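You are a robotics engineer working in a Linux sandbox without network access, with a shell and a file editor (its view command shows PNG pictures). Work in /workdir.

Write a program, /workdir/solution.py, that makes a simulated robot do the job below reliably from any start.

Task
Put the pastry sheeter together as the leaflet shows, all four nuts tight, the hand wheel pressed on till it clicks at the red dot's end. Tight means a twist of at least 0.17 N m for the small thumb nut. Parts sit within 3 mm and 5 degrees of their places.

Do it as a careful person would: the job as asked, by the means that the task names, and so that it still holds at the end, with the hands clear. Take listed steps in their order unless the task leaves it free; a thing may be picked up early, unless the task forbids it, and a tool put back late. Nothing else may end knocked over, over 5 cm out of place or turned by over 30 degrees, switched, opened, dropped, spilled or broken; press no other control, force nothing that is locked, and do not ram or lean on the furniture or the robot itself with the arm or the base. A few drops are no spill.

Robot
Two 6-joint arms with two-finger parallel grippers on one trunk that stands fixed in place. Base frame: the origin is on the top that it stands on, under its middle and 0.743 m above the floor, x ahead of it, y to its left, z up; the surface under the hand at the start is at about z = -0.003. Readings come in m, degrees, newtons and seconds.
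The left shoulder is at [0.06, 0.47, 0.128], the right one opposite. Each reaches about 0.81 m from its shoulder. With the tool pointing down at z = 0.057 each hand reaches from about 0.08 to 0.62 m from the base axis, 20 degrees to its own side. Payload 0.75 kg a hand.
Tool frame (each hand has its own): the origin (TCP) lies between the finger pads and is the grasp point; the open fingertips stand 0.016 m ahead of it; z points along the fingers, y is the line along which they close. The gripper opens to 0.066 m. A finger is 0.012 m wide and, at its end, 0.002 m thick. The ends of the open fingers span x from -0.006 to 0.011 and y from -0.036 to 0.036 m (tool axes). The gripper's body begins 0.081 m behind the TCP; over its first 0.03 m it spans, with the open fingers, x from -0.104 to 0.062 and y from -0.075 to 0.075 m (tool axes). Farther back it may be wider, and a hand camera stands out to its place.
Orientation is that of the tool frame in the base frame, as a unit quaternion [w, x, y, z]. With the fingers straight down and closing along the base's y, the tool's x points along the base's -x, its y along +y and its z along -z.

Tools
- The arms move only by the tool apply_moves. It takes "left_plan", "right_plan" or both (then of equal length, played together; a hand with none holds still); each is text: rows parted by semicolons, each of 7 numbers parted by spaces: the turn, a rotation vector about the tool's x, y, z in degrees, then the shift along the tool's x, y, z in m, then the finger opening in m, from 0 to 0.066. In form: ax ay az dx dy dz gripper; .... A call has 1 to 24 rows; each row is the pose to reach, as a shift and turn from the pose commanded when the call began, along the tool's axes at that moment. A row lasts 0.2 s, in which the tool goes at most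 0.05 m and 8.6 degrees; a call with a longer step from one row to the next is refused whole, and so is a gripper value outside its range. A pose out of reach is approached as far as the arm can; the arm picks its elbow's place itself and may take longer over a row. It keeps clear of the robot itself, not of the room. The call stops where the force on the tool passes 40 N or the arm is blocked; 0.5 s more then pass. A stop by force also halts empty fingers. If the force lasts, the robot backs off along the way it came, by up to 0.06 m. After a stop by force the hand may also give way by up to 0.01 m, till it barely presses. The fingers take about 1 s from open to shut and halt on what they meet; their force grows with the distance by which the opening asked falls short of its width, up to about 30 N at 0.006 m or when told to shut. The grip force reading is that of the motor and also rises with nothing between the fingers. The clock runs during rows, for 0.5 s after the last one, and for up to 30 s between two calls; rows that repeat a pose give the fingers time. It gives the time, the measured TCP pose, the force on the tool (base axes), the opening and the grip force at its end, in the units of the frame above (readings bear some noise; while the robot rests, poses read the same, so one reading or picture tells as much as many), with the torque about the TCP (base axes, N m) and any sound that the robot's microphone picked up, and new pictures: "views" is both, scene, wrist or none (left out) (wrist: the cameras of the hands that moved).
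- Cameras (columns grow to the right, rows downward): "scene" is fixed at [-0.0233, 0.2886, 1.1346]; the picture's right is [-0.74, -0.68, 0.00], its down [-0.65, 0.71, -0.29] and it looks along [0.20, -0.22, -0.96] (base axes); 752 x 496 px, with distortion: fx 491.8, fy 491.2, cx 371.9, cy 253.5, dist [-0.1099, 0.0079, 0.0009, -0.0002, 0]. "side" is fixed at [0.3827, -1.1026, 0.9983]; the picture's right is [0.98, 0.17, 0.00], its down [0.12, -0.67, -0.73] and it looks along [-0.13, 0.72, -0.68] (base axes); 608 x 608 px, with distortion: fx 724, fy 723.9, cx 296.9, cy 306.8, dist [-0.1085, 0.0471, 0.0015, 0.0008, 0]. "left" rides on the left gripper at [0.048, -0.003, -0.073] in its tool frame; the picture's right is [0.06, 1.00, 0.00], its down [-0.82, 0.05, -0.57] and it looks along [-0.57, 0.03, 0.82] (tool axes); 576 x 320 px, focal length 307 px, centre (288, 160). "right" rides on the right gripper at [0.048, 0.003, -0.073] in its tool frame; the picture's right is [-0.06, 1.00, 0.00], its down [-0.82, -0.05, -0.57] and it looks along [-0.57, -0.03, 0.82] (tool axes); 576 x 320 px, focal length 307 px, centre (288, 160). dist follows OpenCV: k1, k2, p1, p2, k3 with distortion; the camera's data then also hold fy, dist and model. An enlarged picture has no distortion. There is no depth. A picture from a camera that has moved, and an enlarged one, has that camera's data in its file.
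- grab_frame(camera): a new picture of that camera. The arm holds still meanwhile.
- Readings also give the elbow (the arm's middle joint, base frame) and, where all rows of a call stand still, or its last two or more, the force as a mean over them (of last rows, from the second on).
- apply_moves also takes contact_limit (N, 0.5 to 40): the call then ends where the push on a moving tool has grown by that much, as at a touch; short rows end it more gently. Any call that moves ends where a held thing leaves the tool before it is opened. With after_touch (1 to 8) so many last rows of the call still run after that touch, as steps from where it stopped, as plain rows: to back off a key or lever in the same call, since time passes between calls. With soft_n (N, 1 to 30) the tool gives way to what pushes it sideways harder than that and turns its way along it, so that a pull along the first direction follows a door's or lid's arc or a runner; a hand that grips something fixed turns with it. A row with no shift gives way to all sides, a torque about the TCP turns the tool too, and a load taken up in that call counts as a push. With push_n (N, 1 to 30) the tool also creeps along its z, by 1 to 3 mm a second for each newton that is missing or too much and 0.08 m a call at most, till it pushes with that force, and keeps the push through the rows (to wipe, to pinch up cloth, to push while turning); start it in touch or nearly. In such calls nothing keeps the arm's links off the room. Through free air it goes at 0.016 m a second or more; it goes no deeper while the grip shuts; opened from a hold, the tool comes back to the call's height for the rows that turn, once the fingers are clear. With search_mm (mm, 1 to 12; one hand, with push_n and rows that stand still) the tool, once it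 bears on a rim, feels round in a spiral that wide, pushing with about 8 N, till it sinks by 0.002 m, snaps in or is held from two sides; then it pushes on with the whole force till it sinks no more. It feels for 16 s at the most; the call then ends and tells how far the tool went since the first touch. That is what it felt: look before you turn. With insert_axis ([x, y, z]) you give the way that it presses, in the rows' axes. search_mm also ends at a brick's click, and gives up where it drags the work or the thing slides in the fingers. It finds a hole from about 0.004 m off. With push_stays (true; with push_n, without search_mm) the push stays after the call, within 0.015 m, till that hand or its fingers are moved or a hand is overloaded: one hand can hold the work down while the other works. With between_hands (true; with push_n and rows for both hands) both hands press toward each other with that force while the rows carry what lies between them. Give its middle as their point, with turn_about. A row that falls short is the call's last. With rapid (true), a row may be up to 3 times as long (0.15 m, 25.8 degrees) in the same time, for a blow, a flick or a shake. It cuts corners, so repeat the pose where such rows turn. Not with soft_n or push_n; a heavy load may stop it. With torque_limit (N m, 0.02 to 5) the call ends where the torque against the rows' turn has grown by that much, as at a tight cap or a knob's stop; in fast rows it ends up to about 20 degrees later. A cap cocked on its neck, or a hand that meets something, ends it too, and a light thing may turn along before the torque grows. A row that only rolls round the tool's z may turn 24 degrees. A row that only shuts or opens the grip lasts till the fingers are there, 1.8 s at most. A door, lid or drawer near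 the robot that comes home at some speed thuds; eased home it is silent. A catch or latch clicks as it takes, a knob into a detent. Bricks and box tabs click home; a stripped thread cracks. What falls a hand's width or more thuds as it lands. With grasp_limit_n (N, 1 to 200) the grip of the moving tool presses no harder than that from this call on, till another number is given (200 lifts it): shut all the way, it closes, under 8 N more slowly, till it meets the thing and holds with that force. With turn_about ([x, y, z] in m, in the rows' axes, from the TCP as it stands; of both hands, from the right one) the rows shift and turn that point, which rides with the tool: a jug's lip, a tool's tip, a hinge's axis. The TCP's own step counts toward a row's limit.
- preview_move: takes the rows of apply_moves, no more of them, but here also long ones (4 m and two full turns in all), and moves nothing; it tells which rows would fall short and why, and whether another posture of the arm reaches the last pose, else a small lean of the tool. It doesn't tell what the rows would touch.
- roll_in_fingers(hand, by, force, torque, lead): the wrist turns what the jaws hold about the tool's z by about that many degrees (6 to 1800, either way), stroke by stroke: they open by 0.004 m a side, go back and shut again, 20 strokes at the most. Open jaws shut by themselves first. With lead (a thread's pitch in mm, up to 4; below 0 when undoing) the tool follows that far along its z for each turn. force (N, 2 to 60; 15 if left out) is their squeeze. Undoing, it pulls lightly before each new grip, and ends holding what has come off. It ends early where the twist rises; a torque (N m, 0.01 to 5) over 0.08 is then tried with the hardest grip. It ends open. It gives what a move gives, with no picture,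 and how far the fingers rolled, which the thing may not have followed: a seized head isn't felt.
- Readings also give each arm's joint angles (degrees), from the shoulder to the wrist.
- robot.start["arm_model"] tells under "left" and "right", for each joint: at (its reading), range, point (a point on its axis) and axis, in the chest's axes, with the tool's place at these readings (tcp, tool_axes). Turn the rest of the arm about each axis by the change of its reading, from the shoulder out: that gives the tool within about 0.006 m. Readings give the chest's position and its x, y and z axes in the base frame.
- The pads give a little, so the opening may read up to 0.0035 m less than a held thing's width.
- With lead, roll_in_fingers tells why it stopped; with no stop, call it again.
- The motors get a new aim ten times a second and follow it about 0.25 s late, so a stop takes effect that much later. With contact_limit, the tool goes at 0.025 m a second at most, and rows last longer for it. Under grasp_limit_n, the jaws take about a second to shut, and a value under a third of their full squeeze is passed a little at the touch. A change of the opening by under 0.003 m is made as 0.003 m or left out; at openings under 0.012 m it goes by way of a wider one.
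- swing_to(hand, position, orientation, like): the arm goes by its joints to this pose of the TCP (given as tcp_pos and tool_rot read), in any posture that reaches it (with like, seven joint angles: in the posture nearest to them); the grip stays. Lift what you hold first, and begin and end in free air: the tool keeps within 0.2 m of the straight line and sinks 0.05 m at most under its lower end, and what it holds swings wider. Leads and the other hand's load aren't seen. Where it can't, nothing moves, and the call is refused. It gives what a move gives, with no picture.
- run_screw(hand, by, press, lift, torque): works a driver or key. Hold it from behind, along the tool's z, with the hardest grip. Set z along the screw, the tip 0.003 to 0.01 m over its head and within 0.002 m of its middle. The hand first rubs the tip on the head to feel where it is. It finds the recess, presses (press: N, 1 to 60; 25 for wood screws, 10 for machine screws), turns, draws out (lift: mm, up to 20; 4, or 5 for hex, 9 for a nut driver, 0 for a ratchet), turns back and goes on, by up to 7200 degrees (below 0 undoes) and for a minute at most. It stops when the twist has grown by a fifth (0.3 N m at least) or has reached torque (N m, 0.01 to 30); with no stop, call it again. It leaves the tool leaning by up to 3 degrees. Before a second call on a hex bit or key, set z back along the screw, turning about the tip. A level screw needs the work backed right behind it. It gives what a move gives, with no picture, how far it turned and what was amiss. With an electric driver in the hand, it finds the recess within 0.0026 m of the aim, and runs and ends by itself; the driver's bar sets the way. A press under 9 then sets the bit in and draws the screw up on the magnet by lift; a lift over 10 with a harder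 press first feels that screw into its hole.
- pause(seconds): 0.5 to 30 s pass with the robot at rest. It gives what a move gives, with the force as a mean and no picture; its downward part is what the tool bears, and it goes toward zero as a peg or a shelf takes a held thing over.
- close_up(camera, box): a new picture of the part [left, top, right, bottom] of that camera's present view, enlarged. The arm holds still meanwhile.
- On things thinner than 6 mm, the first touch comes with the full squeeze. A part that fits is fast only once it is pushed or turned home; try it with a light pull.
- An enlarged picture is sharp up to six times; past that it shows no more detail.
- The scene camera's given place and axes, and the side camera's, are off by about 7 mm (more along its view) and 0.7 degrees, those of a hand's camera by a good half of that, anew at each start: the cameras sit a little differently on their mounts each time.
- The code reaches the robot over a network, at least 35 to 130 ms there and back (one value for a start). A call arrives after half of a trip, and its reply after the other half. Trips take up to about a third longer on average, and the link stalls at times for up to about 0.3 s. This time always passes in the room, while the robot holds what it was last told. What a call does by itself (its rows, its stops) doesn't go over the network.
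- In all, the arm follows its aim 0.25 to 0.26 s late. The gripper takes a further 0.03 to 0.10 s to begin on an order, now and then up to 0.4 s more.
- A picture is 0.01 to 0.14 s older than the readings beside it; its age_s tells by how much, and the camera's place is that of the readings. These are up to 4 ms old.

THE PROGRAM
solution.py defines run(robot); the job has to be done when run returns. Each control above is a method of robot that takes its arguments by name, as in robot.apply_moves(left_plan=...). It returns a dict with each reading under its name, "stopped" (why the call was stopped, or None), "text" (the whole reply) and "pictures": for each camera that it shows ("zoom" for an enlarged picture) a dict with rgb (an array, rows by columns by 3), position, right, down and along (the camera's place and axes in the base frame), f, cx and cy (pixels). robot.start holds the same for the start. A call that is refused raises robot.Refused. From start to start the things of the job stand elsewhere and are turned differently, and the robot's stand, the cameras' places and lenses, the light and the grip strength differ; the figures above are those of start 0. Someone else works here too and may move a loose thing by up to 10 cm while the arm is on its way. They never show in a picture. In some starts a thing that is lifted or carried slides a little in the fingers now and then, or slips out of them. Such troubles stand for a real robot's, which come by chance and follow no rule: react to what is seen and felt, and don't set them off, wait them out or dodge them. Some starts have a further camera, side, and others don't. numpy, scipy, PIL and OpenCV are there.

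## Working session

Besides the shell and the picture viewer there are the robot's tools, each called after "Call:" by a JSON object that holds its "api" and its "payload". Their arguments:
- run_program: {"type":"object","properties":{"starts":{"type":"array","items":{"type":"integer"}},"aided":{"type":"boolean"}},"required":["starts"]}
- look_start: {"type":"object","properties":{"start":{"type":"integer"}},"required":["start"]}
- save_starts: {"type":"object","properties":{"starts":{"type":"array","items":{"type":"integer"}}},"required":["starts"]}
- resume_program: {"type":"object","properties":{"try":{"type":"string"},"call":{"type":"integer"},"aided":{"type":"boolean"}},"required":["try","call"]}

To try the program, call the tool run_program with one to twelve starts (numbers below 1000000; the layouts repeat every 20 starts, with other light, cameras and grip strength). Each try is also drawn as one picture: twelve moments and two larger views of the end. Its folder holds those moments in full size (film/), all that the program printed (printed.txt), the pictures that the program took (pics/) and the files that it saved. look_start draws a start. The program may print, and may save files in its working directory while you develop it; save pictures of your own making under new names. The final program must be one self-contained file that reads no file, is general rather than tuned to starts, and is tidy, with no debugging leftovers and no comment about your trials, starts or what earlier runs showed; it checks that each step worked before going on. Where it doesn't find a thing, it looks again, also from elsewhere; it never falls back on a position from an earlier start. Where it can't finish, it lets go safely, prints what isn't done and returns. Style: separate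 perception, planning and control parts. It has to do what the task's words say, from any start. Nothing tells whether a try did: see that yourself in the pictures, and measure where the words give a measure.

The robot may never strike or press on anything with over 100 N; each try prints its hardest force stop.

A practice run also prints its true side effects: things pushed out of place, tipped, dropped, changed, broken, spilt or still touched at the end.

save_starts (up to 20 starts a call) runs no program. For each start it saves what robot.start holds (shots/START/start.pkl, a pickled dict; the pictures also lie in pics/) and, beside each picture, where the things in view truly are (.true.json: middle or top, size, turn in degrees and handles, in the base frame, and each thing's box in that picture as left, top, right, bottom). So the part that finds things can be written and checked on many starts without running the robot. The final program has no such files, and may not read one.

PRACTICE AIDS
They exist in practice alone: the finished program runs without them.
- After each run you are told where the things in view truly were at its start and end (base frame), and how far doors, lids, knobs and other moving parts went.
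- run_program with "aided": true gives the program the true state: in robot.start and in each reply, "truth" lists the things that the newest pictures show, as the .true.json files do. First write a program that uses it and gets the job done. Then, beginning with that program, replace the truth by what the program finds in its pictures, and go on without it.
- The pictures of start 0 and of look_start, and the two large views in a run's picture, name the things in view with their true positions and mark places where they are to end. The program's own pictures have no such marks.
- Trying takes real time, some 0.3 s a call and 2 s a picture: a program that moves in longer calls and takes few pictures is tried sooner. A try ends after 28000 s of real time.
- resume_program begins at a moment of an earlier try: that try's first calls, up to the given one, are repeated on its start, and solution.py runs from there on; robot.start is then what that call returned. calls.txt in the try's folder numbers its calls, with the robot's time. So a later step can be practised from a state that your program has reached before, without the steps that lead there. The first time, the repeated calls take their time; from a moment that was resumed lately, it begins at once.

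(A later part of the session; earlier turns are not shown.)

```bash
cd /workdir && ls && wc -l src/*.py && cat dev/mk.sh && cat src/i_hand.py
```

```text
__pycache__
dev
pics
runs
shots
solution.py
src
start0
   129 src/a_geom.py
   190 src/b_solids.py
   163 src/c_parts.py
    96 src/c_qarm.py
   252 src/c_rkit.py
   302 src/d_track.py
   192 src/e_find.py
   102 src/f_calib.py
   377 src/f_eyes.py
   519 src/g_plan.py
   209 src/h_arm.py
   395 src/i_hand.py
   326 src/k_job.py
  3252 total
#!/bin/bash
# usage: mk.sh [tail [run.start checkpoint-prefix]]   builds solution.py
cd /workdir; if [ -z "$1" ]; then cat src/[a-y]_*.py > solution.py; else cat src/[a-y]_*.py dev/z_debug.py dev/x_$1.py > solution.py
python3 - "$2" "$3" <<'P' >> solution.py
import sys,pickle,glob,base64,zlib
if not sys.argv[1]: print('BLOB=None'); sys.exit()
a,_,b=sys.argv[1].partition('.'); d=sorted(glob.glob(f'runs/{int(a):03d}_start{b or "*"}'))[0]; f=open(d+'/states.pkl','rb')
while True:
    s=pickle.load(f)
    if s[1].split()[0]==sys.argv[2]: break
print('BLOB=',base64.b64encode(zlib.compress(pickle.dumps(s)))); print('resume',d,s[0],file=sys.stderr)
P
fi; python3 -m py_compile solution.py && wc -l solution.py
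UNITS = np.array([DEG] * 3 + [MM] * 3)
STUD_TIP, PITCH = 6.2, 1.0      # how far a nut travels in all and in a turn, mm
TIGHTENING = (0.34, 0.28, 0.24, 0.21, 0.19, 0.18, 0.175)    # N m; the fingers slip at about the second


class Handler:
    """One arm at work on parts, steered by its camera."""

    def __init__(self, arm, eyes):
        self.arm, self.hand, self.other, self.eyes, self.world = arm, arm.hand, arm.other, eyes, eyes.world
        self.frame = None       # by this arm's reckoning
        self.twin = SAME        # how the held part is to be turned against its seat
        self.rebound = None     # where to go back to after pressing
        self.failures = 0       # with the present hold
        self.hold_doubt = self.hold_score = self.watch = self.way = None

    def room(self):
        return Room(self.world, more=self.other.bodies())

    def hold(self):
        """The hold to plan from: the intended one, unless the load has slipped."""
        arm = self.arm
        far, degrees = gap(arm.hold, inverse(arm.grip.tool))
        if far < 2.5 * MM and degrees < 5:
            return Hold(self.hand, arm.grip)
        aside, _, out = moved(arm.hold @ arm.grip.tool, FINGERTIP) - FINGERTIP
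        is_firm = out < 4 * MM and abs(aside) < 0.3 * arm.held.shape.radius
        return Hold(self.hand, replace(arm.grip, tool=inverse(arm.hold), seats=arm.grip.seats and is_firm))

    def get_clear(self):
        """Raises the hand till it and its load stand free."""
        arm, room = self.arm, Room(self.world)
        if self.rebound is not None:
            arm.move(self.rebound, pace=0.004, touching=True)
            self.rebound = None
        for far in np.arange(0, 0.16, 0.01):
            tool = raised(self.hand, arm.tool, far)
            if room.clearance(tool, WIDEST, arm.load) > 8 * MM:
                break
        if far:
            arm.move(tool, pace=0.006, touching=True)
        if not arm.held and arm.opening < WIDEST:
            arm.set_fingers(WIDEST)

    def grasp(self, step, sight, short_of):
        """Closes in on a thing by sight, and shuts the fingers on it."""
        arm, thing, grip = self.arm, step.thing, step.grip
        self.rebound, seen = arm.tool, sight(None)
        for back, plays in ((0.035, (2, 2)), (0.012, (2.5, 2.5)), (0, (1.2, 1.6, 2, 2.5, 3, 3.5))):
            for play in plays:
                arm.move(short_of(seen @ grip.tool, back), pace=0.006)
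                seen = sight(seen)
                if moved(seen @ grip.tool, hand_at(step.opening).points)[:, 2].min() < self.world.level - 7 * MM:
                    raise Setback(f"the {thing.kind} has tipped")
                if gap(arm.tool, short_of(seen @ grip.tool, back))[0] < play * MM:
                    break
        if gap(arm.tool, seen @ grip.tool)[0] > 3.5 * MM:
            raise Setback(f"the hand does not get to the {thing.kind}")
        hold = grip.squared(inverse(arm.tool) @ seen)
        arm.set_fingers(0.0)
        if not max(grip.width - 4 * MM, 0.3 * MM) < arm.width < grip.width + 1.2 * MM:
            arm.set_fingers(step.opening)
            raise Setback(f"the fingers did not close on the {thing.kind} as they should")
        self.world.forget(thing)
        arm.held, arm.grip, arm.hold = thing, grip, hold
        self.frame, self.rebound, self.failures = self.world.frame.where, None, 0

    def pick_up(self, step):
        arm, thing = self.arm, step.thing
        thing.where = step.where
        arm.set_fingers(step.opening)
        arm.travel(self.room(), backed_off(self.hand, thing.where @ step.grip.tool, 0.04))
        self.grasp(step, functools.partial(self.eyes.sight, arm, thing), functools.partial(backed_off, self.hand))
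        low = arm.tool
        arm.move(raised(self.hand, low, 0.03), pace=0.008)
        self.check_hold()
        if self.hold_score < 0.22:
            arm.move(low, pace=0.004, touching=True)
            arm.let_go(step.opening - step.grip.width)
            raise Setback(f"what the fingers held was not the {thing.kind} as it was seen")

    def offer(self, step):
        self.arm.travel(self.room(), step.where @ inverse(self.arm.hold))
        self.check_hold()
        step.thing.where = self.arm.tool @ self.arm.hold

    def take_over(self, step):
        arm, giver, thing = self.arm, self.other, step.thing
        arm.set_fingers(step.opening)
        room = Room(self.world, more=giver.bodies(berth=5 * MM) + [(thing.shape, thing.where, 3 * MM)])
        arm.travel(room, drawn_back(thing.where @ step.grip.tool, 0.04))
        self.grasp(step, functools.partial(self.eyes.sight_offered, arm, giver), drawn_back)
        giver.let_go(8 * MM)
        giver.move(drawn_back(giver.tool, 0.04), pace=0.008)
        self.check_hold()

    def own_view(self):
        """The load as this hand's camera sees it, in the tool's axes."""
        arm = self.arm
        picture, frame = self.eyes.whole(self.hand, arm.mount), inverse(arm.tool) @ self.frame
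        return View(picture, arm.held.shape,
                    fingers_in(picture, arm) + [(shape, frame @ T, 0.5 * MM) for shape, T in self.world.assembly()])

    def slipped(self):
        """What is known of the hold if the load may have slid or swivelled, and how much wider to search."""
        pads = inverse(self.arm.hold) @ shift(0.5 * FINGERTIP)
        return (Belief(self.arm.grip.squared(self.arm.hold), carried(pads, spread((1.2, 5, 1.2), (2, 0.6, 2)))),
                carried(pads, spread((0, 5, 0), (2, 0, 3))))

    def check_hold(self):
        view = self.own_view()
        belief = view.refine(*self.slipped())
        self.arm.hold, self.hold_doubt, self.hold_score = belief.where, belief.doubt, belief.score
        return view.picture

    def set_down(self, step):
        arm, spot = self.arm, step.where
        arm.travel(self.room(), raised(self.hand, spot @ inverse(arm.hold), 0.025))
        self.check_hold()
        arm.settle(shift(5 * MM * EZ) @ spot @ inverse(arm.hold))
        arm.move(shift(-2 * MM * EZ) @ spot @ inverse(arm.hold), pace=0.002, touching=True)
        step.thing.where, step.thing.propped = levelled(arm.tool @ arm.hold, spot), False
        arm.let_go(step.opening - step.grip.width)
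        self.world.loose.append(step.thing)
        arm.move(backed_off(self.hand, arm.tool, 0.04))

    def post_watch(self, way, play):
        """Brings the other hand to where it sees the held part well at these poses in the frame."""
        arm, world = self.arm, self.world
        picture = self.check_hold()
        scenes = [(self.frame @ T @ self.twin, arm.bodies(self.tool_for(T), 0.03)) for T in way]
        known = self.hold_doubt + spread(0.2, 0.4) + self.frame_doubt(picture, way[-1] @ self.twin)
        tool = lookout(Room(world, margin=0.01), self.other, picture, arm.held.shape, scenes, UNITS * play, known)
        if tool is None:
            raise Setback("the other hand finds no place to watch from")
        self.other.travel(Room(world, more=arm.bodies()), tool)
        self.watch = Watch(self.eyes, self.other)

    def frame_doubt(self, picture, where):
        """What this hand's view of the frame leaves open of the load's pose, once that is here in the frame."""
        arm = self.arm
        view = picture.taken_from(where @ inverse(arm.hold) @ arm.mount)
        drawing = Drawing(view, self.world.assembly(), SAME, fingers_in(view, arm) + [(arm.held.shape, where, 0.0)])
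        prior = carried(where, spread(0.8, 3))
        return carried(inverse(where), np.linalg.inv(drawing.firmness(SAME) + np.linalg.inv(prior)))

    def in_the_way(self):
        return [(hand_at(self.arm.width), inverse(self.frame) @ self.arm.tool, 1.5 * MM)]

    def measure(self, millimetres=1.2):
        """Where the held part is in the frame, by both hands' cameras.

        Either it sits in the fingers as before, or it has slipped as one of the cameras
        suggests; the account that suits both pictures best is taken."""
        arm, own = self.arm, self.own_view()
        frame = self.eyes.sight_frame(arm, [own.picture.taken_from(arm.tool @ arm.mount)], self.frame, millimetres)
        tool = inverse(frame.where) @ arm.tool
        side = self.watch.look(arm.held, tool @ arm.hold, [(hand_at(arm.width), tool, 1.5 * MM)])
        watched = functools.partial(side.refine, origin=tool, unsure=spread(0.1, 0.15) + carried(
            inverse(tool @ arm.hold), 2 * frame.covariance))
        stayed = watched(Belief(arm.hold, self.hold_doubt + spread(0.15, 0.08)), spread(1, 1.5))
        stayed.score += own.refine(Belief(stayed.where, spread(0.1, 0.1))).score + 0.06
        best = max(stayed, watched(own.refine(*self.slipped())), key=lambda belief: belief.score)
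        led = watched(*self.slipped())
        if led.score > 0.3 and max(np.divide(gap(led.where, best.where), (1 * MM, 2))) > 1:
            checked = own.refine(Belief(led.where, 2 * led.doubt + spread(0.3, 0.3)))
            best = max(best, watched(checked), key=lambda belief: belief.score)
        arm.hold, self.hold_doubt, self.hold_score = best.where, best.doubt, best.score / 2
        where = tool @ arm.hold @ from_step(best.rest)
        self.frame = arm.tool @ arm.hold @ inverse(where)
        return where

    def tool_for(self, goal):
        return self.frame @ goal @ self.twin @ inverse(self.arm.hold)

    def bring(self, goal, pace=0.005, **options):
        """Moves the held part to a pose in the frame; gives by how much it is off."""
        self.arm.move(self.tool_for(goal), pace=pace, **options)
        return to_step(inverse(goal) @ self.measure() @ inverse(self.twin)) / UNITS

    def steer(self, goal, play, **options):
        """The same, till it is within this play; tells whether it has come anywhere near."""
        for index in range(3):
            error = np.abs(self.bring(goal, **options))
            if (error < np.multiply(play, 1 + 0.3 * index)).all():
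                break
        return (error < np.add(play, 3)).all()

    def back_out(self):
        """Takes the held part out by the way that it came; gives the setback."""
        self.arm.move(*map(self.tool_for, self.way[::-1]), pace=0.004, touching=True)
        return Setback(f"the {self.arm.held.kind} does not go into its place")

    def lower(self, top, end):
        """Lowers the held part; gives by how much it is off in the end.

        Where a corner catches on a rim, the part is eased off and aimed a little the other way."""
        def lowered(depth, pace):
            aside = np.clip(-np.mean(misses, 0), -1.5, 1.5) * (MM, MM, 0)
            return self.bring(between(top, end, depth / length) @ shift(aside), pace, touching=True)

        length, levers = gap(top, end)[0] / MM, np.ptp(self.arm.held.shape.points, axis=0)[[1, 0]] / (2 * MM)
        depth, misses = 0.0, [np.zeros(3)]
        for _ in range(24):
            aim = min(depth + (15 if depth > 6 else 7), length)
            error = lowered(aim, 0.003)
            if (np.abs(error[:5]) > (12, 7, 7, 6, 6)).any():
                break
            reached = aim - error[5]
            if reached > length - 2 or (aim == length and reached > max(12, length - 6)):
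                return error
            reached -= np.abs(error[:2]) @ levers * DEG
            if reached > min(aim - 4, max(depth + 3, 8)):
                depth, misses = reached, misses if reached < 6 else misses[:1]
            else:
                depth, misses = reached - 3, misses + [error[3:]]
                lowered(depth, 0.005)
        raise self.back_out()

    def line_up(self, step, further=()):
        """Brings the held part to just clear of its seat; gives that pose."""
        part = PARTS[step.thing.kind]
        self.frame, self.twin = self.world.frame.where, step.twin
        self.way = [step.where @ self.world.kit.sized(T) for T in part.way]
        self.arm.travel(self.room(), self.tool_for(self.way[0]))
        self.post_watch(self.way + [step.where @ T for T in (part.short_by(step.drop), *further)], part.play)
        self.measure(2.5)
        for goal in self.way[:-1]:
            self.steer(goal, np.multiply(part.play, 1.5) + 1)
        if not (self.steer(self.way[-1], part.play) or self.steer(self.way[-1], part.play)):
            raise self.back_out()
        if self.hold_score < 0.4 and len(self.world.mishaps) < 3:
            raise Askew(f"the {step.thing.kind} sits askew in the fingers")
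        return self.way[-1]

    def leave(self, where):
        """Lets go of the part, which now sits here in the frame."""
        self.arm.held.where = where
        self.world.seated.append(self.arm.held)
        self.arm.let_go(5 * MM)

    def drop_in(self, step):
        arm, thing, seat = self.arm, step.thing, step.where @ step.twin
        top, end = self.line_up(step), step.where @ PARTS[thing.kind].short_by(step.drop)
        if np.abs(self.lower(top, end)[3:5]).max() > 1 and not step.drop:
            self.steer(end, (30, 30, 2, 0.9, 0.9, 30), pace=0.002, touching=True)
        self.leave(seat)
        arm.move(raised(self.hand, arm.tool, gap(top, end)[0] + 0.02), pace=0.01)
        arm.set_fingers(WIDEST)
        return (self.watch.examine(thing, seat_beliefs(seat, step.drop), self.in_the_way())
                and self.world.kit.is_home(thing, step.where))

    def perch(self, seat):
        """Sets the nut on the tip of its stud with a little turn; gives its pose there."""
        tip, hold = seat @ self.world.kit.sized(at(0, 0, STUD_TIP)), self.arm.hold
        for attempt in range(5):
            self.arm.move(self.tool_for(tip), pace=0.002, touching=True)
            error = self.bring(tip @ at(0, 0, -1.5, -25), 0.002, touching=True) - (0, 0, 0, 0, 0, 1.5)
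            if (np.abs(error) < (4, 4, 180, 1.4, 1.4, 1 + 0.15 * attempt)).all():
                return tip
            *aside, high = self.bring(tip @ at(0, 0, 7), 0.002, touching=True)[3:]
            if high < -4.5 and np.hypot(*aside) < 2:
                return tip      # the thread holds it already
            if gap(self.arm.hold, hold)[1] > 6 or not self.steer(self.way[-1], PARTS["nut"].play):
                break
        raise self.back_out()

    def stroke(self, nut, span):
        return [self.tool_for(nut.where @ at(0, 0, -0.5, yaw)) for yaw in np.linspace(0, -span, int(span / 6.7) + 2)]

    def nearest(self, tools):
        return int(np.argmin([gap(self.arm.tool, T)[1] for T in tools]))

    def regrip(self, nut, span, look):
        """Turns the open fingers back round a nut, and shuts them on it."""
        arm, tools = self.arm, self.stroke(nut, span)
        arm.move(*tools[self.nearest(tools)::-1])
        for attempt in range(4):
            if look or attempt:
                self.frame = self.eyes.sight_frame(arm, [self.eyes.hand_picture(arm)], self.frame, 1.2).where
            arm.settle(self.stroke(nut, span)[0], 1.8 * MM, 2)
            arm.set_fingers(0.0)
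            if arm.width > arm.grip.width - 4 * MM:
                return
            arm.set_fingers(wider(arm.grip.width, 9 * MM))
        if not self.sees(nut):
            self.world.forget(nut)
        raise Setback("the fingers find no nut on the stud")

    def twist(self, nut, span, torque):
        """One stroke on a nut; tells whether the twist rose to this torque."""
        arm, tools = self.arm, self.stroke(nut, span)
        stopped = arm.move(*tools[self.nearest(tools[:-1]) + 1:], touching=True, torque_limit=torque)
        arm.set_fingers(wider(arm.grip.width, 9 * MM))
        return "torque" in (stopped or "")

    def sees(self, nut):
        return self.watch.examine(nut, [Belief(nut.where, spread(0.5, (0.4, 0.4, 1.8)))], self.in_the_way())

    def nut_height(self, nut, seat):
        """Looks how far a nut still has to go, in mm."""
        self.sees(nut)
        height = max(0, (nut.where - seat)[2, 3] / MM)
        nut.where = seat @ at(0, 0, height)
        return height

    def run_down(self, nut, seat, span):
        """Turns a nut stroke by stroke; tells whether it has come down on its seat."""
        stalls = 0
        for count in range(int(2.2 * 360 * STUD_TIP / PITCH / span)):
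            stalls = stalls + 1 if self.twist(nut, span, 0.14) else 0
            nut.where = nut.where @ at(0, 0, -0.9 * PITCH * span / 360 * (not stalls))
            look = stalls or count % int(600 / span) == 0
            is_down = look and self.nut_height(nut, seat) < min(1.2 * stalls, 3)
            self.regrip(nut, span, look)
            if is_down:
                return True
        return False

    def tighten(self, nut, span):
        for torque in TIGHTENING:
            if self.twist(nut, min(span, 60), torque):
                return True
            self.regrip(nut, span, False)
        return False

    def screw_on(self, step):
        arm, nut, seat, span = self.arm, step.thing, step.where, step.span
        self.line_up(step, [turn(EZ, -span / 2), turn(EZ, -span)])
        nut.where, arm.held = self.perch(seat), None
        self.world.seated.append(nut)
        if self.run_down(nut, seat, span):
            nut.where = seat
            nut.fast = self.tighten(nut, span)
        arm.set_fingers(wider(arm.grip.width, 9 * MM))
        arm.move(backed_off(self.hand, arm.tool, 0.04))
        return nut.fast

    def click_on(self, seat):
        """Presses the wheel on; tells whether it has clicked, or is near enough to that to be let go.

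        It is held off its middle, so the push slants toward the bore lest it jam."""
        arm, first = self.arm, self.tool_for(seat)
        for slant in (0.65, 0.3, 0.65):
            self.steer(seat @ at(1, 0, 0), (30, 1.5, 1.5, 2, 1.2, 1.2), pace=0.002, touching=True)
            aside = unit(moved(inverse(self.frame @ seat) @ arm.tool, 0.6 * FINGERTIP) * (0, 1, 1))
            arm.press(-self.frame[:3, 0], -26 * self.frame[:3, :3] @ (EX + slant * aside), 15 * MM)
            if gap(seat, self.measure(2.5))[0] < 4.5 * MM or arm.clicks:
                return True
            if gap(self.tool_for(seat), first)[1] > 9:
                break
        return False

    def enter(self, top, seat):
        """Starts the wheel on its shaft with a light push; tells whether that has worked."""
        inward = -self.frame[:3, 0]
        for newtons in (5, 7, 9):
            self.arm.move(self.tool_for(seat @ at(7, 0, 0)), pace=0.002, touching=True)
            self.arm.press(inward, newtons * inward, 4 * MM)
            if (inverse(seat) @ self.measure(2.5))[0, 3] < 9.5 * MM * self.world.kit.scale:
                return True
            self.steer(top, PARTS["wheel"].play)
        return False

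    def slide_on(self, step):
        arm, wheel, seat = self.arm, step.thing, step.where
        arm.clicks = 0
        is_started, hold = self.enter(self.line_up(step), seat), arm.hold
        is_on = is_started and self.click_on(seat)
        arm.hold = hold
        if not is_on:
            raise self.back_out()
        wheel.fast, tool = arm.clicks > 0, self.tool_for(seat)
        self.leave(seat @ step.twin)
        arm.move(tool, backed_off(self.hand, tool, 0.05), pace=0.006)
        return wheel.fast

    def press_on(self, tool, way, newtons, give):
        """Presses with shut fingers on the assembly, which may give so far."""
        arm, self.frame = self.arm, self.world.frame.where
        arm.set_fingers(0.0)
        arm.travel(self.room(), within_reach(self.hand, shift(-0.015 * way) @ tool, 0.596))
        tool = inverse(self.frame) @ tool
        for millimetres in (2.5, 1.2):
            self.frame = self.eyes.sight_frame(arm, [self.eyes.hand_picture(arm)], self.frame, millimetres).where
            arm.settle(self.frame @ tool, 1.5 * MM)
        self.rebound = shift(-0.01 * way) @ arm.tool
        arm.move(shift(6 * MM * way) @ arm.tool, pace=0.002, touching=True)
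        arm.press(way, newtons * way, give + 3 * MM)

    def seat(self, step):
        """Puts the held part into its seat; tells whether it is plainly home."""
        return {"nut": self.screw_on, "wheel": self.slide_on}.get(step.thing.kind, self.drop_in)(step)
```

```bash
cd /workdir && cat src/k_job.py
```

```text
# =============================================================================
# The job
# =============================================================================

MOST_STRIKING_FIRST = ("white roller", "board", "pan", "guard", "wheel", "blue block", "nut", "brass bearing",
                       "black bearing", "bar", "steel roller")


def parking_pose(hand):
    return shift((0.22, -0.455 * MIRROR[hand], 0.25)) @ turn(EY, 180)


class Job:
    def __init__(self, robot):
        self.robot, self.world = robot, World()
        self.arms = {hand: Arm(robot, hand) for hand in HANDS}
        for hand, arm in self.arms.items():
            arm.other = self.arms[OTHER[hand]]
        self.eyes = Eyes(robot, self.world, self.arms)
        self.handlers = {hand: Handler(arm, self.eyes) for hand, arm in self.arms.items()}

    def park(self, arm, room=None):
        if gap(arm.tool, parking_pose(arm.hand))[0] > 0.05:
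            arm.travel(room or Room(self.world, more=arm.other.bodies()), parking_pose(arm.hand))

    def calibrate(self):
        """Looks at the frame from several postures of each arm."""
        world, eyes = self.world, self.eyes
        for arm in self.arms.values():
            wide = eyes.hand_picture(arm)
            tips = [moved(arm.tool, corners[corners[:, 2] > 0]) for corners in fingertips(round(arm.width / MM)).corners]
            arm.mount = true_mount([eyes.close_to(arm, wide, tip, 50) for tip in tips], arm.mount, arm.width)
        for hand in sorted(HANDS, key=lambda hand: MIRROR[hand] * self.arms[hand].tool[1, 3]):
            self.arms[hand].swing(parking_pose(hand))
        overview = eyes.find_frame()
        calibration = Calibration(world.kit, world.frame.where, overview)
        room = Room(world, margin=0.025)
        room.level += 0.08
        target = moved(world.frame.where, world.frame.shape.middle)
        for arm in self.arms.values():
            postures = [joints_for(arm.hand, T) for distance in (0.32, 0.24)
                        for T in viewpoints(room, arm.hand, arm.mount, target, [distance])]
            for joints in spread_out(postures, 7):
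                arm.travel(room, forward(arm.hand, joints))
                calibration.add(arm, eyes.whole(arm.hand, SAME))
            self.park(arm, room)
        calibration.finish(world, self.arms)
        for name in eyes.corrections:
            eyes.true_up(name, eyes.overview(name))

    def get_ready(self):
        self.calibrate()
        search, leaflet = self.overview(), self.world.leaflet
        if leaflet:
            leaflet.where, leaflet.doubt = search.grounded(self.eyes.corrections["scene"] @ leaflet.where, SAME), 6.0
            self.world.outward[0] = leaflet.where[:3, 0]
            self.world.extent[0] = leaflet.where[:3, 0] @ leaflet.where[:3, 3] + 0.195
        for kind in filter(self.world.missing, MOST_STRIKING_FIRST):
            self.take_stock(search, kind, False, [])
        self.look_for(MOST_STRIKING_FIRST)

    def aloft(self):
        """The room for a hand that keeps above whatever may lie on the table."""
        room = Room(self.world, margin=0.005)
        room.level += 0.06
        return room

    def use(self, hand):
        self.park(self.arms[hand].other)
        return self.arms[hand]

    def look_at(self, point, distances, count=2):
        """Brings a hand's camera to bear on a point, from another side each time."""
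        room = self.aloft()
        options = [(posture_cost(hand, T) + 5 * room.share_hidden(point, moved(T, arm.mount[:3, 3])), hand, T)
                   for hand, arm in self.arms.items() if not arm.held
                   for T in itertools.islice(viewpoints(room, hand, arm.mount, point, distances), 25)]
        used = []
        for _ in range(count if options else 0):
            _, hand, tool = min(options, key=lambda option: option[0] + sum(
                np.divide(gap(self.arms[option[1]].tool, option[2]), (1, 200)))
                + sum(max(0, 3 - gap(T, option[2])[1] / 20) for T in used))
            used.append(tool)
            with contextlib.suppress(Setback):
                self.use(hand).travel(room, tool)
                yield self.arms[hand]

    def inspect(self, things):
        """Takes a closer look at what was seen from afar; gives what is truly there."""
        distances = 0.2 + 0.6 * things[0].shape.radius + np.array([0, 0.06])
        arms = self.look_at(np.mean([thing.middle for thing in things], 0), distances, 3)
        return self.eyes.identify(arms, things) if things[1:] else self.eyes.recognise(arms, things[0])

    def overview(self, name="scene"):
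        for arm in self.arms.values():
            self.park(arm)
        return self.eyes.overview(name)

    def take_stock(self, search, kind, any_face, tried):
        """Finds the parts of this kind that are not accounted for."""
        world = self.world
        for shape, where, _ in world.bodies():
            search.rule_out(shape, where)
        for things in itertools.islice(self.eyes.candidates(search, kind, any_face, tried), world.missing(kind) + 2):
            for thing in self.inspect(things):
                world.add(thing)
            if not world.missing(kind):
                return

    def searches(self, kinds):
        """Views of the table in which lost parts may be, the likeliest first."""
        world = self.world
        last = [np.r_[world.last_seen[kind][:2], world.level] for kind in kinds if kind in world.last_seen]
        near = (self.eyes.survey(arm, point) for point in last for arm in self.look_at(point, (0.26, 0.32), 3))
        yield from itertools.islice(near, 1)
        search = self.overview()
        search.rule_out(world.frame.shape, world.frame.where)
        if world.leaflet:
            search.rule_out(world.leaflet.shape, world.leaflet.where)
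        for thing in [thing for thing in world.loose + world.stands if self.eyes.is_gone(search, thing)]:
            world.forget(thing)
        yield search
        yield from near
        if "side" in self.eyes.corrections:
            yield self.overview("side")
        grid = [np.array((x, y, world.level)) for x in (0.02, 0.28, 0.52) for y in (-0.46, -0.23, 0, 0.23, 0.46)
                if x > 0.1 or abs(y) < 0.3]
        for point in sorted(grid, key=lambda point: sum(2 * np.linalg.norm(point - place) for place in last)
                            - search.share_hidden(point)):
            for arm in self.look_at(point, (0.28, 0.34), 1):
                yield self.eyes.survey(arm, point)

    def look_for(self, kinds):
        """Searches till these kinds are all there; whatever else is missing is noted on the way."""
        searches, tried = self.searches(kinds), {kind: list(self.world.doubted) for kind in PARTS}
        while any(map(self.world.missing, kinds)) and (search := next(searches, None)):
            for kind in filter(self.world.missing, MOST_STRIKING_FIRST):
                self.take_stock(search, kind, True, tried[kind])

    def frame_guesses(self):
        world, last = self.world, self.world.frame.where
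        yield last
        lie = pose(last[:3, :3], (0, 0, last[2, 3] - world.level))
        for name in self.eyes.corrections:
            for fit in self.overview(name).find(world.assembly(), spun([turn(EZ, -60) @ lie], 3, 120))[:2]:
                yield levelled(fit.where, last)

    def find_frame_again(self):
        """Tries one guess after another till two views of a hand's camera bear it out."""
        eyes, frame, last = self.eyes, self.world.frame, self.world.frame.where
        for frame.where in self.frame_guesses():
            ayes = 0
            for arm in self.look_at(frame.middle, (0.3, 0.36), 3):
                fit = eyes.sight_frame(arm, [eyes.hand_picture(arm)], frame.where, 2.5 if ayes else 6)
                if fit.score > FRAME_SEEN:
                    frame.where, ayes = levelled(fit.where, frame.where), ayes + 1
                if ayes > 1:
                    self.world.frame_is_sure = True
                    return
        frame.where = last
        raise Setback("the frame is nowhere to be seen")

    def holder(self):
        return next((handler for handler in self.handlers.values() if handler.arm.held), None)

    def plan(self, kind, seat):
        world = self.world
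        if not world.frame_is_sure:
            self.find_frame_again()
        if holder := self.holder():
            thing, hold = holder.arm.held, holder.hold()
            return next_step(world, [(thing, hold)], seat) or parking_step(world, thing, hold)
        self.look_for([kind])
        return next_step(world, [(thing, thing.where) for thing in world.loose if thing.kind == kind], seat)

    def carry_out(self, step):
        handler, partner = self.handlers[step.hand], self.handlers[OTHER[step.hand]]
        self.use(partner.hand if step.action == "take over" else step.hand)
        if step.action == "pick up":
            handler.pick_up(step)
        elif step.action == "set down":
            handler.set_down(step)
        elif step.action == "take over":
            partner.offer(step)
            handler.take_over(step)
        elif handler.seat(step) or step.thing.kind == "nut":
            return
        elif step.thing.kind == "wheel":
            self.click_home(step.thing)
        else:
            self.press_home(step.thing, step.where @ step.twin)

    def get_clear(self):
        for handler in self.handlers.values():
            with contextlib.suppress(Setback):
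                handler.get_clear()

    def put_down(self):
        """Lays whatever is held on the table, where it is to be looked at afresh."""
        with contextlib.suppress(Setback):
            if (holder := self.holder()) and (step := parking_step(self.world, holder.arm.held, holder.hold())):
                self.carry_out(step)
                self.world.forget(step.thing)
                self.world.last_seen[step.thing.kind] = step.thing.middle

    def recover(self, step, setback):
        """Takes note of a step that has failed, and gets the hands clear."""
        world = self.world
        if step:
            world.mishaps.append(step.tool(world))
            world.last_seen[step.thing.kind] = self.arms[step.hand].tool[:3, 3]
        if isinstance(setback, Knock) or (step and step.action == "seat"):
            world.frame_is_sure = False
        self.get_clear()
        if holder := self.holder():
            holder.failures += 1
            if holder.failures > 3 or isinstance(setback, Askew):
                self.put_down()

    def press_on(self, point, inward, newtons, give, rank=0):
        """Presses on a point of the assembly with the better hand for it, or the other; tells whether it clicked."""
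        room, frame = Room(self.world), self.world.frame.where
        way = frame[:3, :3] @ inward
        options = {hand: pressing_pose(room, hand, moved(frame, point), way) for hand in HANDS}
        hand = sorted(HANDS, key=lambda hand: options[hand][0])[rank]
        arm, (cost, tool) = self.arms[hand], options[hand]
        arm.clicks = 0
        if cost < NEVER:
            with contextlib.suppress(Setback):
                self.use(hand)
                self.handlers[hand].press_on(tool, way, newtons, give)
            self.get_clear()
        return arm.clicks > 0

    def click_home(self, wheel):
        """Presses on the wheel's hub, where the hand that held it was too soft to make it click."""
        hub = moved(wheel.where, 8 * MM * EX)
        wheel.fast = any(self.press_on(hub, -EX, 32, 10 * MM, rank) for rank in (0, 1, 0, 1, 0))

    def look_in_frame(self, thing, seat):
        """Looks afresh where a part sits; gives by how much it is short of its seat."""
        world, part = self.world, PARTS[thing.kind]
        beliefs = seat_beliefs(seat, (part.drops[-1] + 10) * MM)
        for arm in self.look_at(moved(world.frame.where, thing.middle), (0.2, 0.26), 4):
            try:
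                if Watch(self.eyes, arm).examine(thing, beliefs, []):
                    return (thing.middle - moved(seat, thing.shape.middle)) @ part.outward
            except Setback:
                self.find_frame_again()
        world.forget(thing)
        raise Setback(f"the {thing.kind} is not in its place")

    def press_home(self, thing, seat):
        """Presses down a part that has stuck. If that does not help, it is to be taken out again."""
        world = self.world
        for newtons in (12, 20, None):
            short = self.look_in_frame(thing, seat)
            if world.kit.is_home(thing, seat):
                return
            if newtons:
                self.press_on(thing.top, -EZ, newtons, short)
        where = world.frame.where @ thing.where
        if next_step(world, [(thing, where)], min(map(world.kit.sized, PARTS[thing.kind].seats),
                                                  key=lambda T: gap(T, seat)[0])):
            world.forget(thing)
            world.add(replace(thing, where=where))
            raise Setback(f"the {thing.kind} does not sit as it should")

    def fit(self, kind, seat):
        """Takes a part to its seat step by step, planning anew after each."""
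        world, fruitless, failed = self.world, 0, []
        world.mishaps, world.doubted = [], []
        for _ in range(40):
            step = None
            try:
                step = self.plan(kind, seat)
                if step:
                    self.carry_out(step)
                elif (fruitless := fruitless + 1) > 3:
                    break
                else:
                    unreachable = [thing for thing in world.loose if thing.kind == kind]
                    world.doubted *= bool(unreachable)
                    world.doubt(unreachable)
            except Setback as setback:
                self.recover(step, setback)
                if step and step.action == "pick up":
                    failed.append(step.thing)
                    world.doubt([thing for thing in world.loose if failed.count(thing) > 2])
            if step and step.thing in world.seated:
                return
        raise Setback(f"no {kind} could be brought to its place")

    def assemble(self):
        self.get_ready()
        for kind in PARTS:
            for seat in vacant_seats(self.world, kind):
                self.fit(kind, seat)

    def wind_up(self):
        self.get_clear()
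        self.put_down()
        for arm in self.arms.values():
            with contextlib.suppress(Setback):
                self.park(arm)

    def shortcomings(self):
        seated = self.world.seated
        left = {kind: len(part.seats) - sum(thing.kind == kind for thing in seated) for kind, part in PARTS.items()}
        return ([f"{count} x {kind} not fitted" for kind, count in left.items() if count]
                + [f"a {thing.kind} is not fast" for thing in seated if thing.kind in ("nut", "wheel") and not thing.fast]
                + [f"a {thing.kind} does not sit right" for thing in seated if not any(
                    self.world.kit.is_home(thing, self.world.kit.sized(seat)) for seat in PARTS[thing.kind].seats)])


def run(robot):
    job = Job(robot)
    try:
        job.assemble()
    except (Setback, robot.Refused) as trouble:
        print(f"Stopped early: {trouble}.")
    job.wind_up()
    undone = job.shortcomings()
    print(f"Not done: {'; '.join(undone)}." if undone else "The sheeter is put together.")
```

```bash
cd /workdir && cat src/h_arm.py src/c_qarm.py
```

```text
# =============================================================================
# Control
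# =============================================================================

LEASH = 0.07    # the robot drops a command that lies much farther than this from its tool


class Setback(Exception):
    """A step did not work; it may be worth another go."""


class Knock(Setback):
    """An arm has met something on its way."""


class Askew(Setback):
    """A part does not sit in the fingers as it was thought to."""


class Lag:
    """Learns by how much each joint must be over-commanded against weight and friction."""

    def __init__(self):
        self.factors = np.array([(0, 0, 0.24, 0), (0, -0.14, 0.1, 0.08), (0, -0.16, 0.25, 0.08),
                                 (0, -0.8, 0.2, 0), (0, -0.5, 0.15, 0), (0, 0, 0.42, 0)])
        self.covariance = np.tile(np.diag([0.15, 0.02, 0.06, 0.012]) ** 2, (6, 1, 1))

    @staticmethod
    def terms(torques, senses):
        return np.c_[np.ones(6), torques, senses, senses * np.abs(torques)]

    def expected(self, torques, senses):
        return (self.terms(torques, senses) * self.factors).sum(1)

    def forget(self, degrees):
        self.covariance[:, 0, 0] += degrees ** 2

    def learn(self, torques, senses, lags):
        misses = np.clip(lags - self.expected(torques, senses), -1, 1) * (senses != 0)
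        for joint in np.flatnonzero(misses):
            terms = self.terms(torques, senses)[joint]
            gain = self.covariance[joint] @ terms
            variance = terms @ gain + 0.15 ** 2
            self.factors[joint] += gain * misses[joint] / variance
            self.covariance[joint] -= np.outer(gain, gain) / variance


class Arm:
    """One arm: where its tool truly is, and moves that get it where it is wanted."""

    def __init__(self, robot, hand):
        self.robot, self.hand, self.other = robot, hand, None
        self.offsets, self.flex = np.zeros(6), np.zeros(6)
        self.lag, self.true_lag = Lag(), Lag()      # they are one while the robot's command is known exactly
        self.held = self.grip = self.hold = None    # the thing in the fingers; hold is its pose in the tool
        self.clicks = 0
        self.read(robot.start)
        self.aim, self.opening = self.told, WIDEST
        self.mount = inverse(self.told) @ Picture(robot.start["pictures"][hand]).told

    def read(self, reply):
        w, x, y, z = reply[f"{self.hand}_tool_rot"]
        self.told = pose(Rotation.from_quat([x, y, z, w]).as_matrix(), reply[f"{self.hand}_tcp_pos"])
        self.readings = joints_for(self.hand, self.told)
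        self.torques = gravity_torques(self.hand, self.readings)
        self.width = reply[f"{self.hand}_gripper_width"]
        self.force = np.array(reply[f"{self.hand}_ft_force"])
        self.clicks += len(re.findall(r"heard:.*(click|snap)", reply["text"]))
        return reply

    @property
    def joints(self):
        return self.readings + self.offsets + self.flex * self.torques

    @property
    def tool(self):
        return forward(self.hand, self.joints)

    @property
    def load(self):
        return self.held and (self.held.shape, self.hold)

    def bodies(self, tool=None, berth=0.02):
        """The arm as an obstacle for the other one."""
        tool = self.tool if tool is None else tool
        return [(hand_at(self.width), tool, berth), (arm_shape(self.hand, joints_for(self.hand, tool)), SAME, berth)]

    def swing(self, aim):
        x, y, z, w = Rotation.from_matrix(aim[:3, :3]).as_quat().tolist()
        like = np.insert(joints_for(self.hand, aim), 2, 0).tolist()
        try:
            reply = self.robot.swing_to(hand=self.hand, position=aim[:3, 3].tolist(), orientation=[w, x, y, z], like=like)
        except self.robot.Refused:
            return
        self.aim, self.lag = aim, self.true_lag
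        if self.read(reply)["stopped"]:
            self.lose_aim()

    def send(self, aims, **options):
        """Commands these poses as rows; gives why the arm stopped early, if it did."""
        rows, last = [], self.aim
        for aim in aims:
            count = int(max(np.divide(gap(last, aim), (0.048, 8.3)))) + 1
            rows += [between(last, aim, (index + 1) / count) for index in range(count)]
            last = aim
        for first in range(0, len(rows), 24):
            batch = rows[first:first + 24]
            steps = [to_step(inverse(self.aim) @ aim) / (DEG, DEG, DEG, 1, 1, 1) for aim in batch]
            plan = "; ".join(" ".join(f"{value:.6f}" for value in (*step, self.opening)) for step in steps)
            reply = self.read(self.robot.apply_moves(**{f"{self.hand}_plan": plan}, **options))
            stopped = reply["stopped"] or ("out of reach" if "out of reach" in reply["text"] else None)
            self.aim = batch[-1]
            if gap(self.aim, self.told)[0] > 0.8 * LEASH and np.linalg.norm(self.force) < 8:
                stopped = stopped or "the command was dropped"
            if stopped:
                self.lose_aim()
            self.check_load()
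            if stopped:
                return stopped
        return None

    def check_load(self):
        if self.held and self.width < max(self.grip.width - 6 * MM, 0.3 * MM):
            kind, self.held = self.held.kind, None
            raise Setback(f"the {kind} has slipped out of the fingers")

    def lose_aim(self):
        """At a stop, the robot puts the measured poses of both arms in place of their commands."""
        self.aim = forward(self.hand, self.readings + self.lag.expected(self.torques, np.zeros(6)))
        for arm in (self, self.other):
            arm.lag = copy.deepcopy(arm.lag)
            arm.lag.forget(0.5)

    def follow(self, path, touching=False, **options):
        """Goes through true joint angles, one set a row."""
        start, aims = self.joints, []
        for before, joints in zip([start] + path, path):
            senses = np.sign(joints - before) * (np.abs(joints - before) * len(path) > 0.06)
            torques = gravity_torques(self.hand, joints)
            aimed = joints - self.offsets - self.flex * torques + self.lag.expected(torques, senses)
            aims.append(forward(self.hand, np.clip(aimed, LOWEST + 0.5, HIGHEST - 0.5)))
        stopped = self.send(aims + aims[-1:], **options)
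        self.lag.forget(min(0.015 + 0.002 * np.abs(path[-1] - start).max(), 0.08))
        if "force" in (stopped or "") and not touching:
            raise Knock("the hand has met something")
        if not (stopped or touching) and np.linalg.norm(wrist_of(self.hand, aims[-1])) < 0.602:
            self.lag.learn(torques, senses, aimed - self.readings)
        return stopped

    def move(self, *tools, pace=0.015, **options):
        """Takes the tool along straight lines through these poses."""
        path, last = [], self.tool
        for tool in tools:
            count = int(max(np.divide(gap(last, tool), (pace, 7)))) + 1
            path += [between(last, tool, (index + 1) / count) for index in range(count)]
            last = tool
        return self.follow([joints_for(self.hand, T) for T in path], **options)

    def settle(self, tool, tolerance=1.0 * MM, tries=4):
        """Moves till the readings say that the tool is there."""
        for _ in range(tries):
            far, degrees = gap(self.tool, tool)
            if far < tolerance and degrees < 1:
                return
            self.move(tool)

    def press(self, direction, force, farthest):
        """Presses on in a direction ever harder, till there is a click, this force or this much way; then eases off.

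        What lies beyond the leash is given in one push."""
        start, excess = self.tool, yielding(self.hand, self.joints, force)
        lasting = min(1, LEASH / gap(start, forward(self.hand, self.joints + excess))[0])
        rise = 2.5 / np.linalg.norm(force)
        for share in [*np.arange(rise, lasting, rise), 1]:
            gone = (self.tool - start)[:3, 3] @ direction
            if self.clicks or gone > farthest or np.linalg.norm(self.force) > 34:
                break
            if self.follow([joints_for(self.hand, shift((gone + MM) * direction) @ start) + share * excess], True):
                break
        self.send([self.aim])
        self.follow([self.joints], True)

    def travel(self, room, goal):
        """Goes to a pose round everything that stands in the way."""
        if self.lag is not self.true_lag:
            self.swing(self.aim)
        for effort in ((30, 12 * MM), (120, 6 * MM), (200, 1 * MM)):
            postures = route(room, self.hand, self.tool, goal, max(self.width, self.opening), self.load, *effort)
            if postures is not None:
                break
        else:
            raise Setback("there is no free way for the arm")
        path = [self.joints]
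        for joints in postures:
            path += joint_steps(self.hand, path[-1], joints, 0.025 if self.held else 0.035)
            path.insert(-1, 0.3 * path[-2] + 0.7 * joints)
        if self.follow(path[1:]):
            raise Knock("the arm was stopped on its way")

    def set_fingers(self, opening):
        self.opening = opening
        self.send([self.aim] * 2)
        self.lag.forget(0.08)

    def let_go(self, by):
        self.set_fingers(wider(self.width, by + 2 * MM))
        self.held = None


# =============================================================================
# The arms' kinematics; joint angles are in degrees
# =============================================================================

SHOULDER = {"left": np.array([0.06, 0.47, 0.128]), "right": np.array([0.06, -0.47, 0.128])}
MIRROR = {"left": -1, "right": 1}
LINKS = np.array([(0, 0, 0), (0, 0, 0), (0.05955, 0, 0.3), (0, 0, 0.2), (0, 0, 0.1), (0, 0, 0.1998)])
UPPER_ARM, FOREARM, WRIST_TO_TOOL = np.linalg.norm(LINKS[2]), 0.3, LINKS[5, 2]
LOWEST = np.array([-175, -104, 2, -175, -105, -175])
HIGHEST = np.array([175, 70, 178, 175, 126, 175])
MASSES = [(0, (0, 0, 0)), (0.8, (0.02, 0, 0.2)), (0.32, (0, 0, 0.1)), (0.41, (0, 0, 0.05)),
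          (0.12, (0, 0, 0.05)), (0.8, (0.01, 0, -0.1))]
SOFTNESS = np.array([0.7, 0.2, 0.25, 0.8, 1.2, 3])      # degrees for each N m
FINGERTIP = np.array([2.3, 0, 16]) * MM
GAZE = np.array([-0.55, 0, 0.835])      # of a hand's camera
FINGER_CORNERS = FINGERTIP + np.outer(SIDES, 5 * MM * EX)


def link_poses(hand, joints):
    poses, T = [], shift(SHOULDER[hand])
    for index, (link, angle) in enumerate(zip(LINKS, joints)):
        c, s = math.cos(angle * DEG), math.sin(angle * DEG)
        if index in (0, 3, 5):
            s *= MIRROR[hand]
            T = T @ pose(((c, -s, 0), (s, c, 0), (0, 0, 1)), link)
        else:
            T = T @ pose(((c, 0, s), (0, 1, 0), (-s, 0, c)), link)
        poses.append(T)
    return poses


def forward(hand, joints):
    return link_poses(hand, joints)[-1]


def wrist_of(hand, tool):
    """Where the wrist lies from the shoulder."""
    return tool[..., :3, 3] - WRIST_TO_TOOL * tool[..., :3, 2] - SHOULDER[hand]


def joints_for(hand, tool):
    """The angles for a tool pose, or for many, with the elbow up; out of reach the arm is straight."""
    x, y, z = wrist_of(hand, tool).T
    far = np.sqrt(x * x + y * y + z * z)
    waist, lean = np.arctan2(y, x), np.arctan2(np.hypot(x, y), z)
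    upper, fore = (np.arccos(np.clip((a * a + far * far - b * b) / (2 * a * far), -1, 1))
                   for a, b in ((UPPER_ARM, FOREARM), (FOREARM, UPPER_ARM)))
    shoulder, slope = lean - upper - math.atan2(LINKS[2, 0], LINKS[2, 2]), lean + fore
    cw, sw, cs, ss = np.cos(waist), np.sin(waist), np.cos(slope), np.sin(slope)
    ahead, left, up = tool.T[:3, :3].swapaxes(0, 1)
    out, side = cw * ahead + sw * left, cw * left - sw * ahead
    under, along, mirror = cs * out - ss * up, ss * out + cs * up, MIRROR[hand]
    return np.array([mirror * waist, shoulder, slope - shoulder, mirror * np.arctan2(side[2], under[2]),
                     np.arccos(np.clip(along[2], -1, 1)), mirror * np.arctan2(along[1], -along[0])]).T / DEG


def joint_axes(hand, poses):
    return np.array([MIRROR[hand] * T[:3, 2] if index in (0, 3, 5) else T[:3, 1]
                     for index, T in enumerate(poses)])


def gravity_torques(hand, joints):
    poses = link_poses(hand, joints)
    masses = np.array([mass for mass, _ in MASSES])
    centres = np.array([moved(T, centre) for T, (_, centre) in zip(poses, MASSES)])
    levers = [masses[index:] @ (centres[index:] - T[:3, 3]) for index, T in enumerate(poses)]
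    return (np.cross(levers, -9.81 * EZ) * joint_axes(hand, poses)).sum(1)


def yielding(hand, joints, force):
    """By how much the joints must be over-commanded for the tool to push with this force."""
    poses = link_poses(hand, joints)
    levers = poses[-1][:3, 3] - [T[:3, 3] for T in poses]
    return SOFTNESS * (np.cross(levers, force) * joint_axes(hand, poses)).sum(1)


@functools.lru_cache(maxsize=None)
def fixtures():
    """The camera mast, the feet of the arms and their plates, each with its pose and the berth to give it."""
    uprights = [cylinder((0, 0, 0), (0, 0, 30), 56, "black", pitch=8),
                box((-32, 32), (-30, 30), (0, 65), "black", pitch=8),
                cylinder((0, 0, 20), (-190, 0, 700), 22, "black", pitch=8),
                cylinder((-190, -45, 700), (-190, 45, 700), 45, "black", pitch=20)]
    uprights += [cylinder((60, s * 470, 0), (60, s * 470, height), radius, "black", pitch=15)
                 for s in SIDES for height, radius in ((30, 105), (165, 74))]
    plates = [box((-160, 168), (s * 358, s * 582), (-15, 8), "black", pitch=20) for s in SIDES]
    return (Shape(uprights), SAME, 6 * MM), (Shape(plates), SAME, 2.5 * MM)


def arm_shape(hand, joints, radius=48):
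    """The upper arm and the forearm, roughly."""
    places = [T[:3, 3] / MM for T in link_poses(hand, joints)]
    return Shape([cylinder(places[a], places[b] + 40 * unit(places[b] - places[a]), radius, "black", pitch=30)
                  for a, b in ((1, 2), (2, 4))])
```

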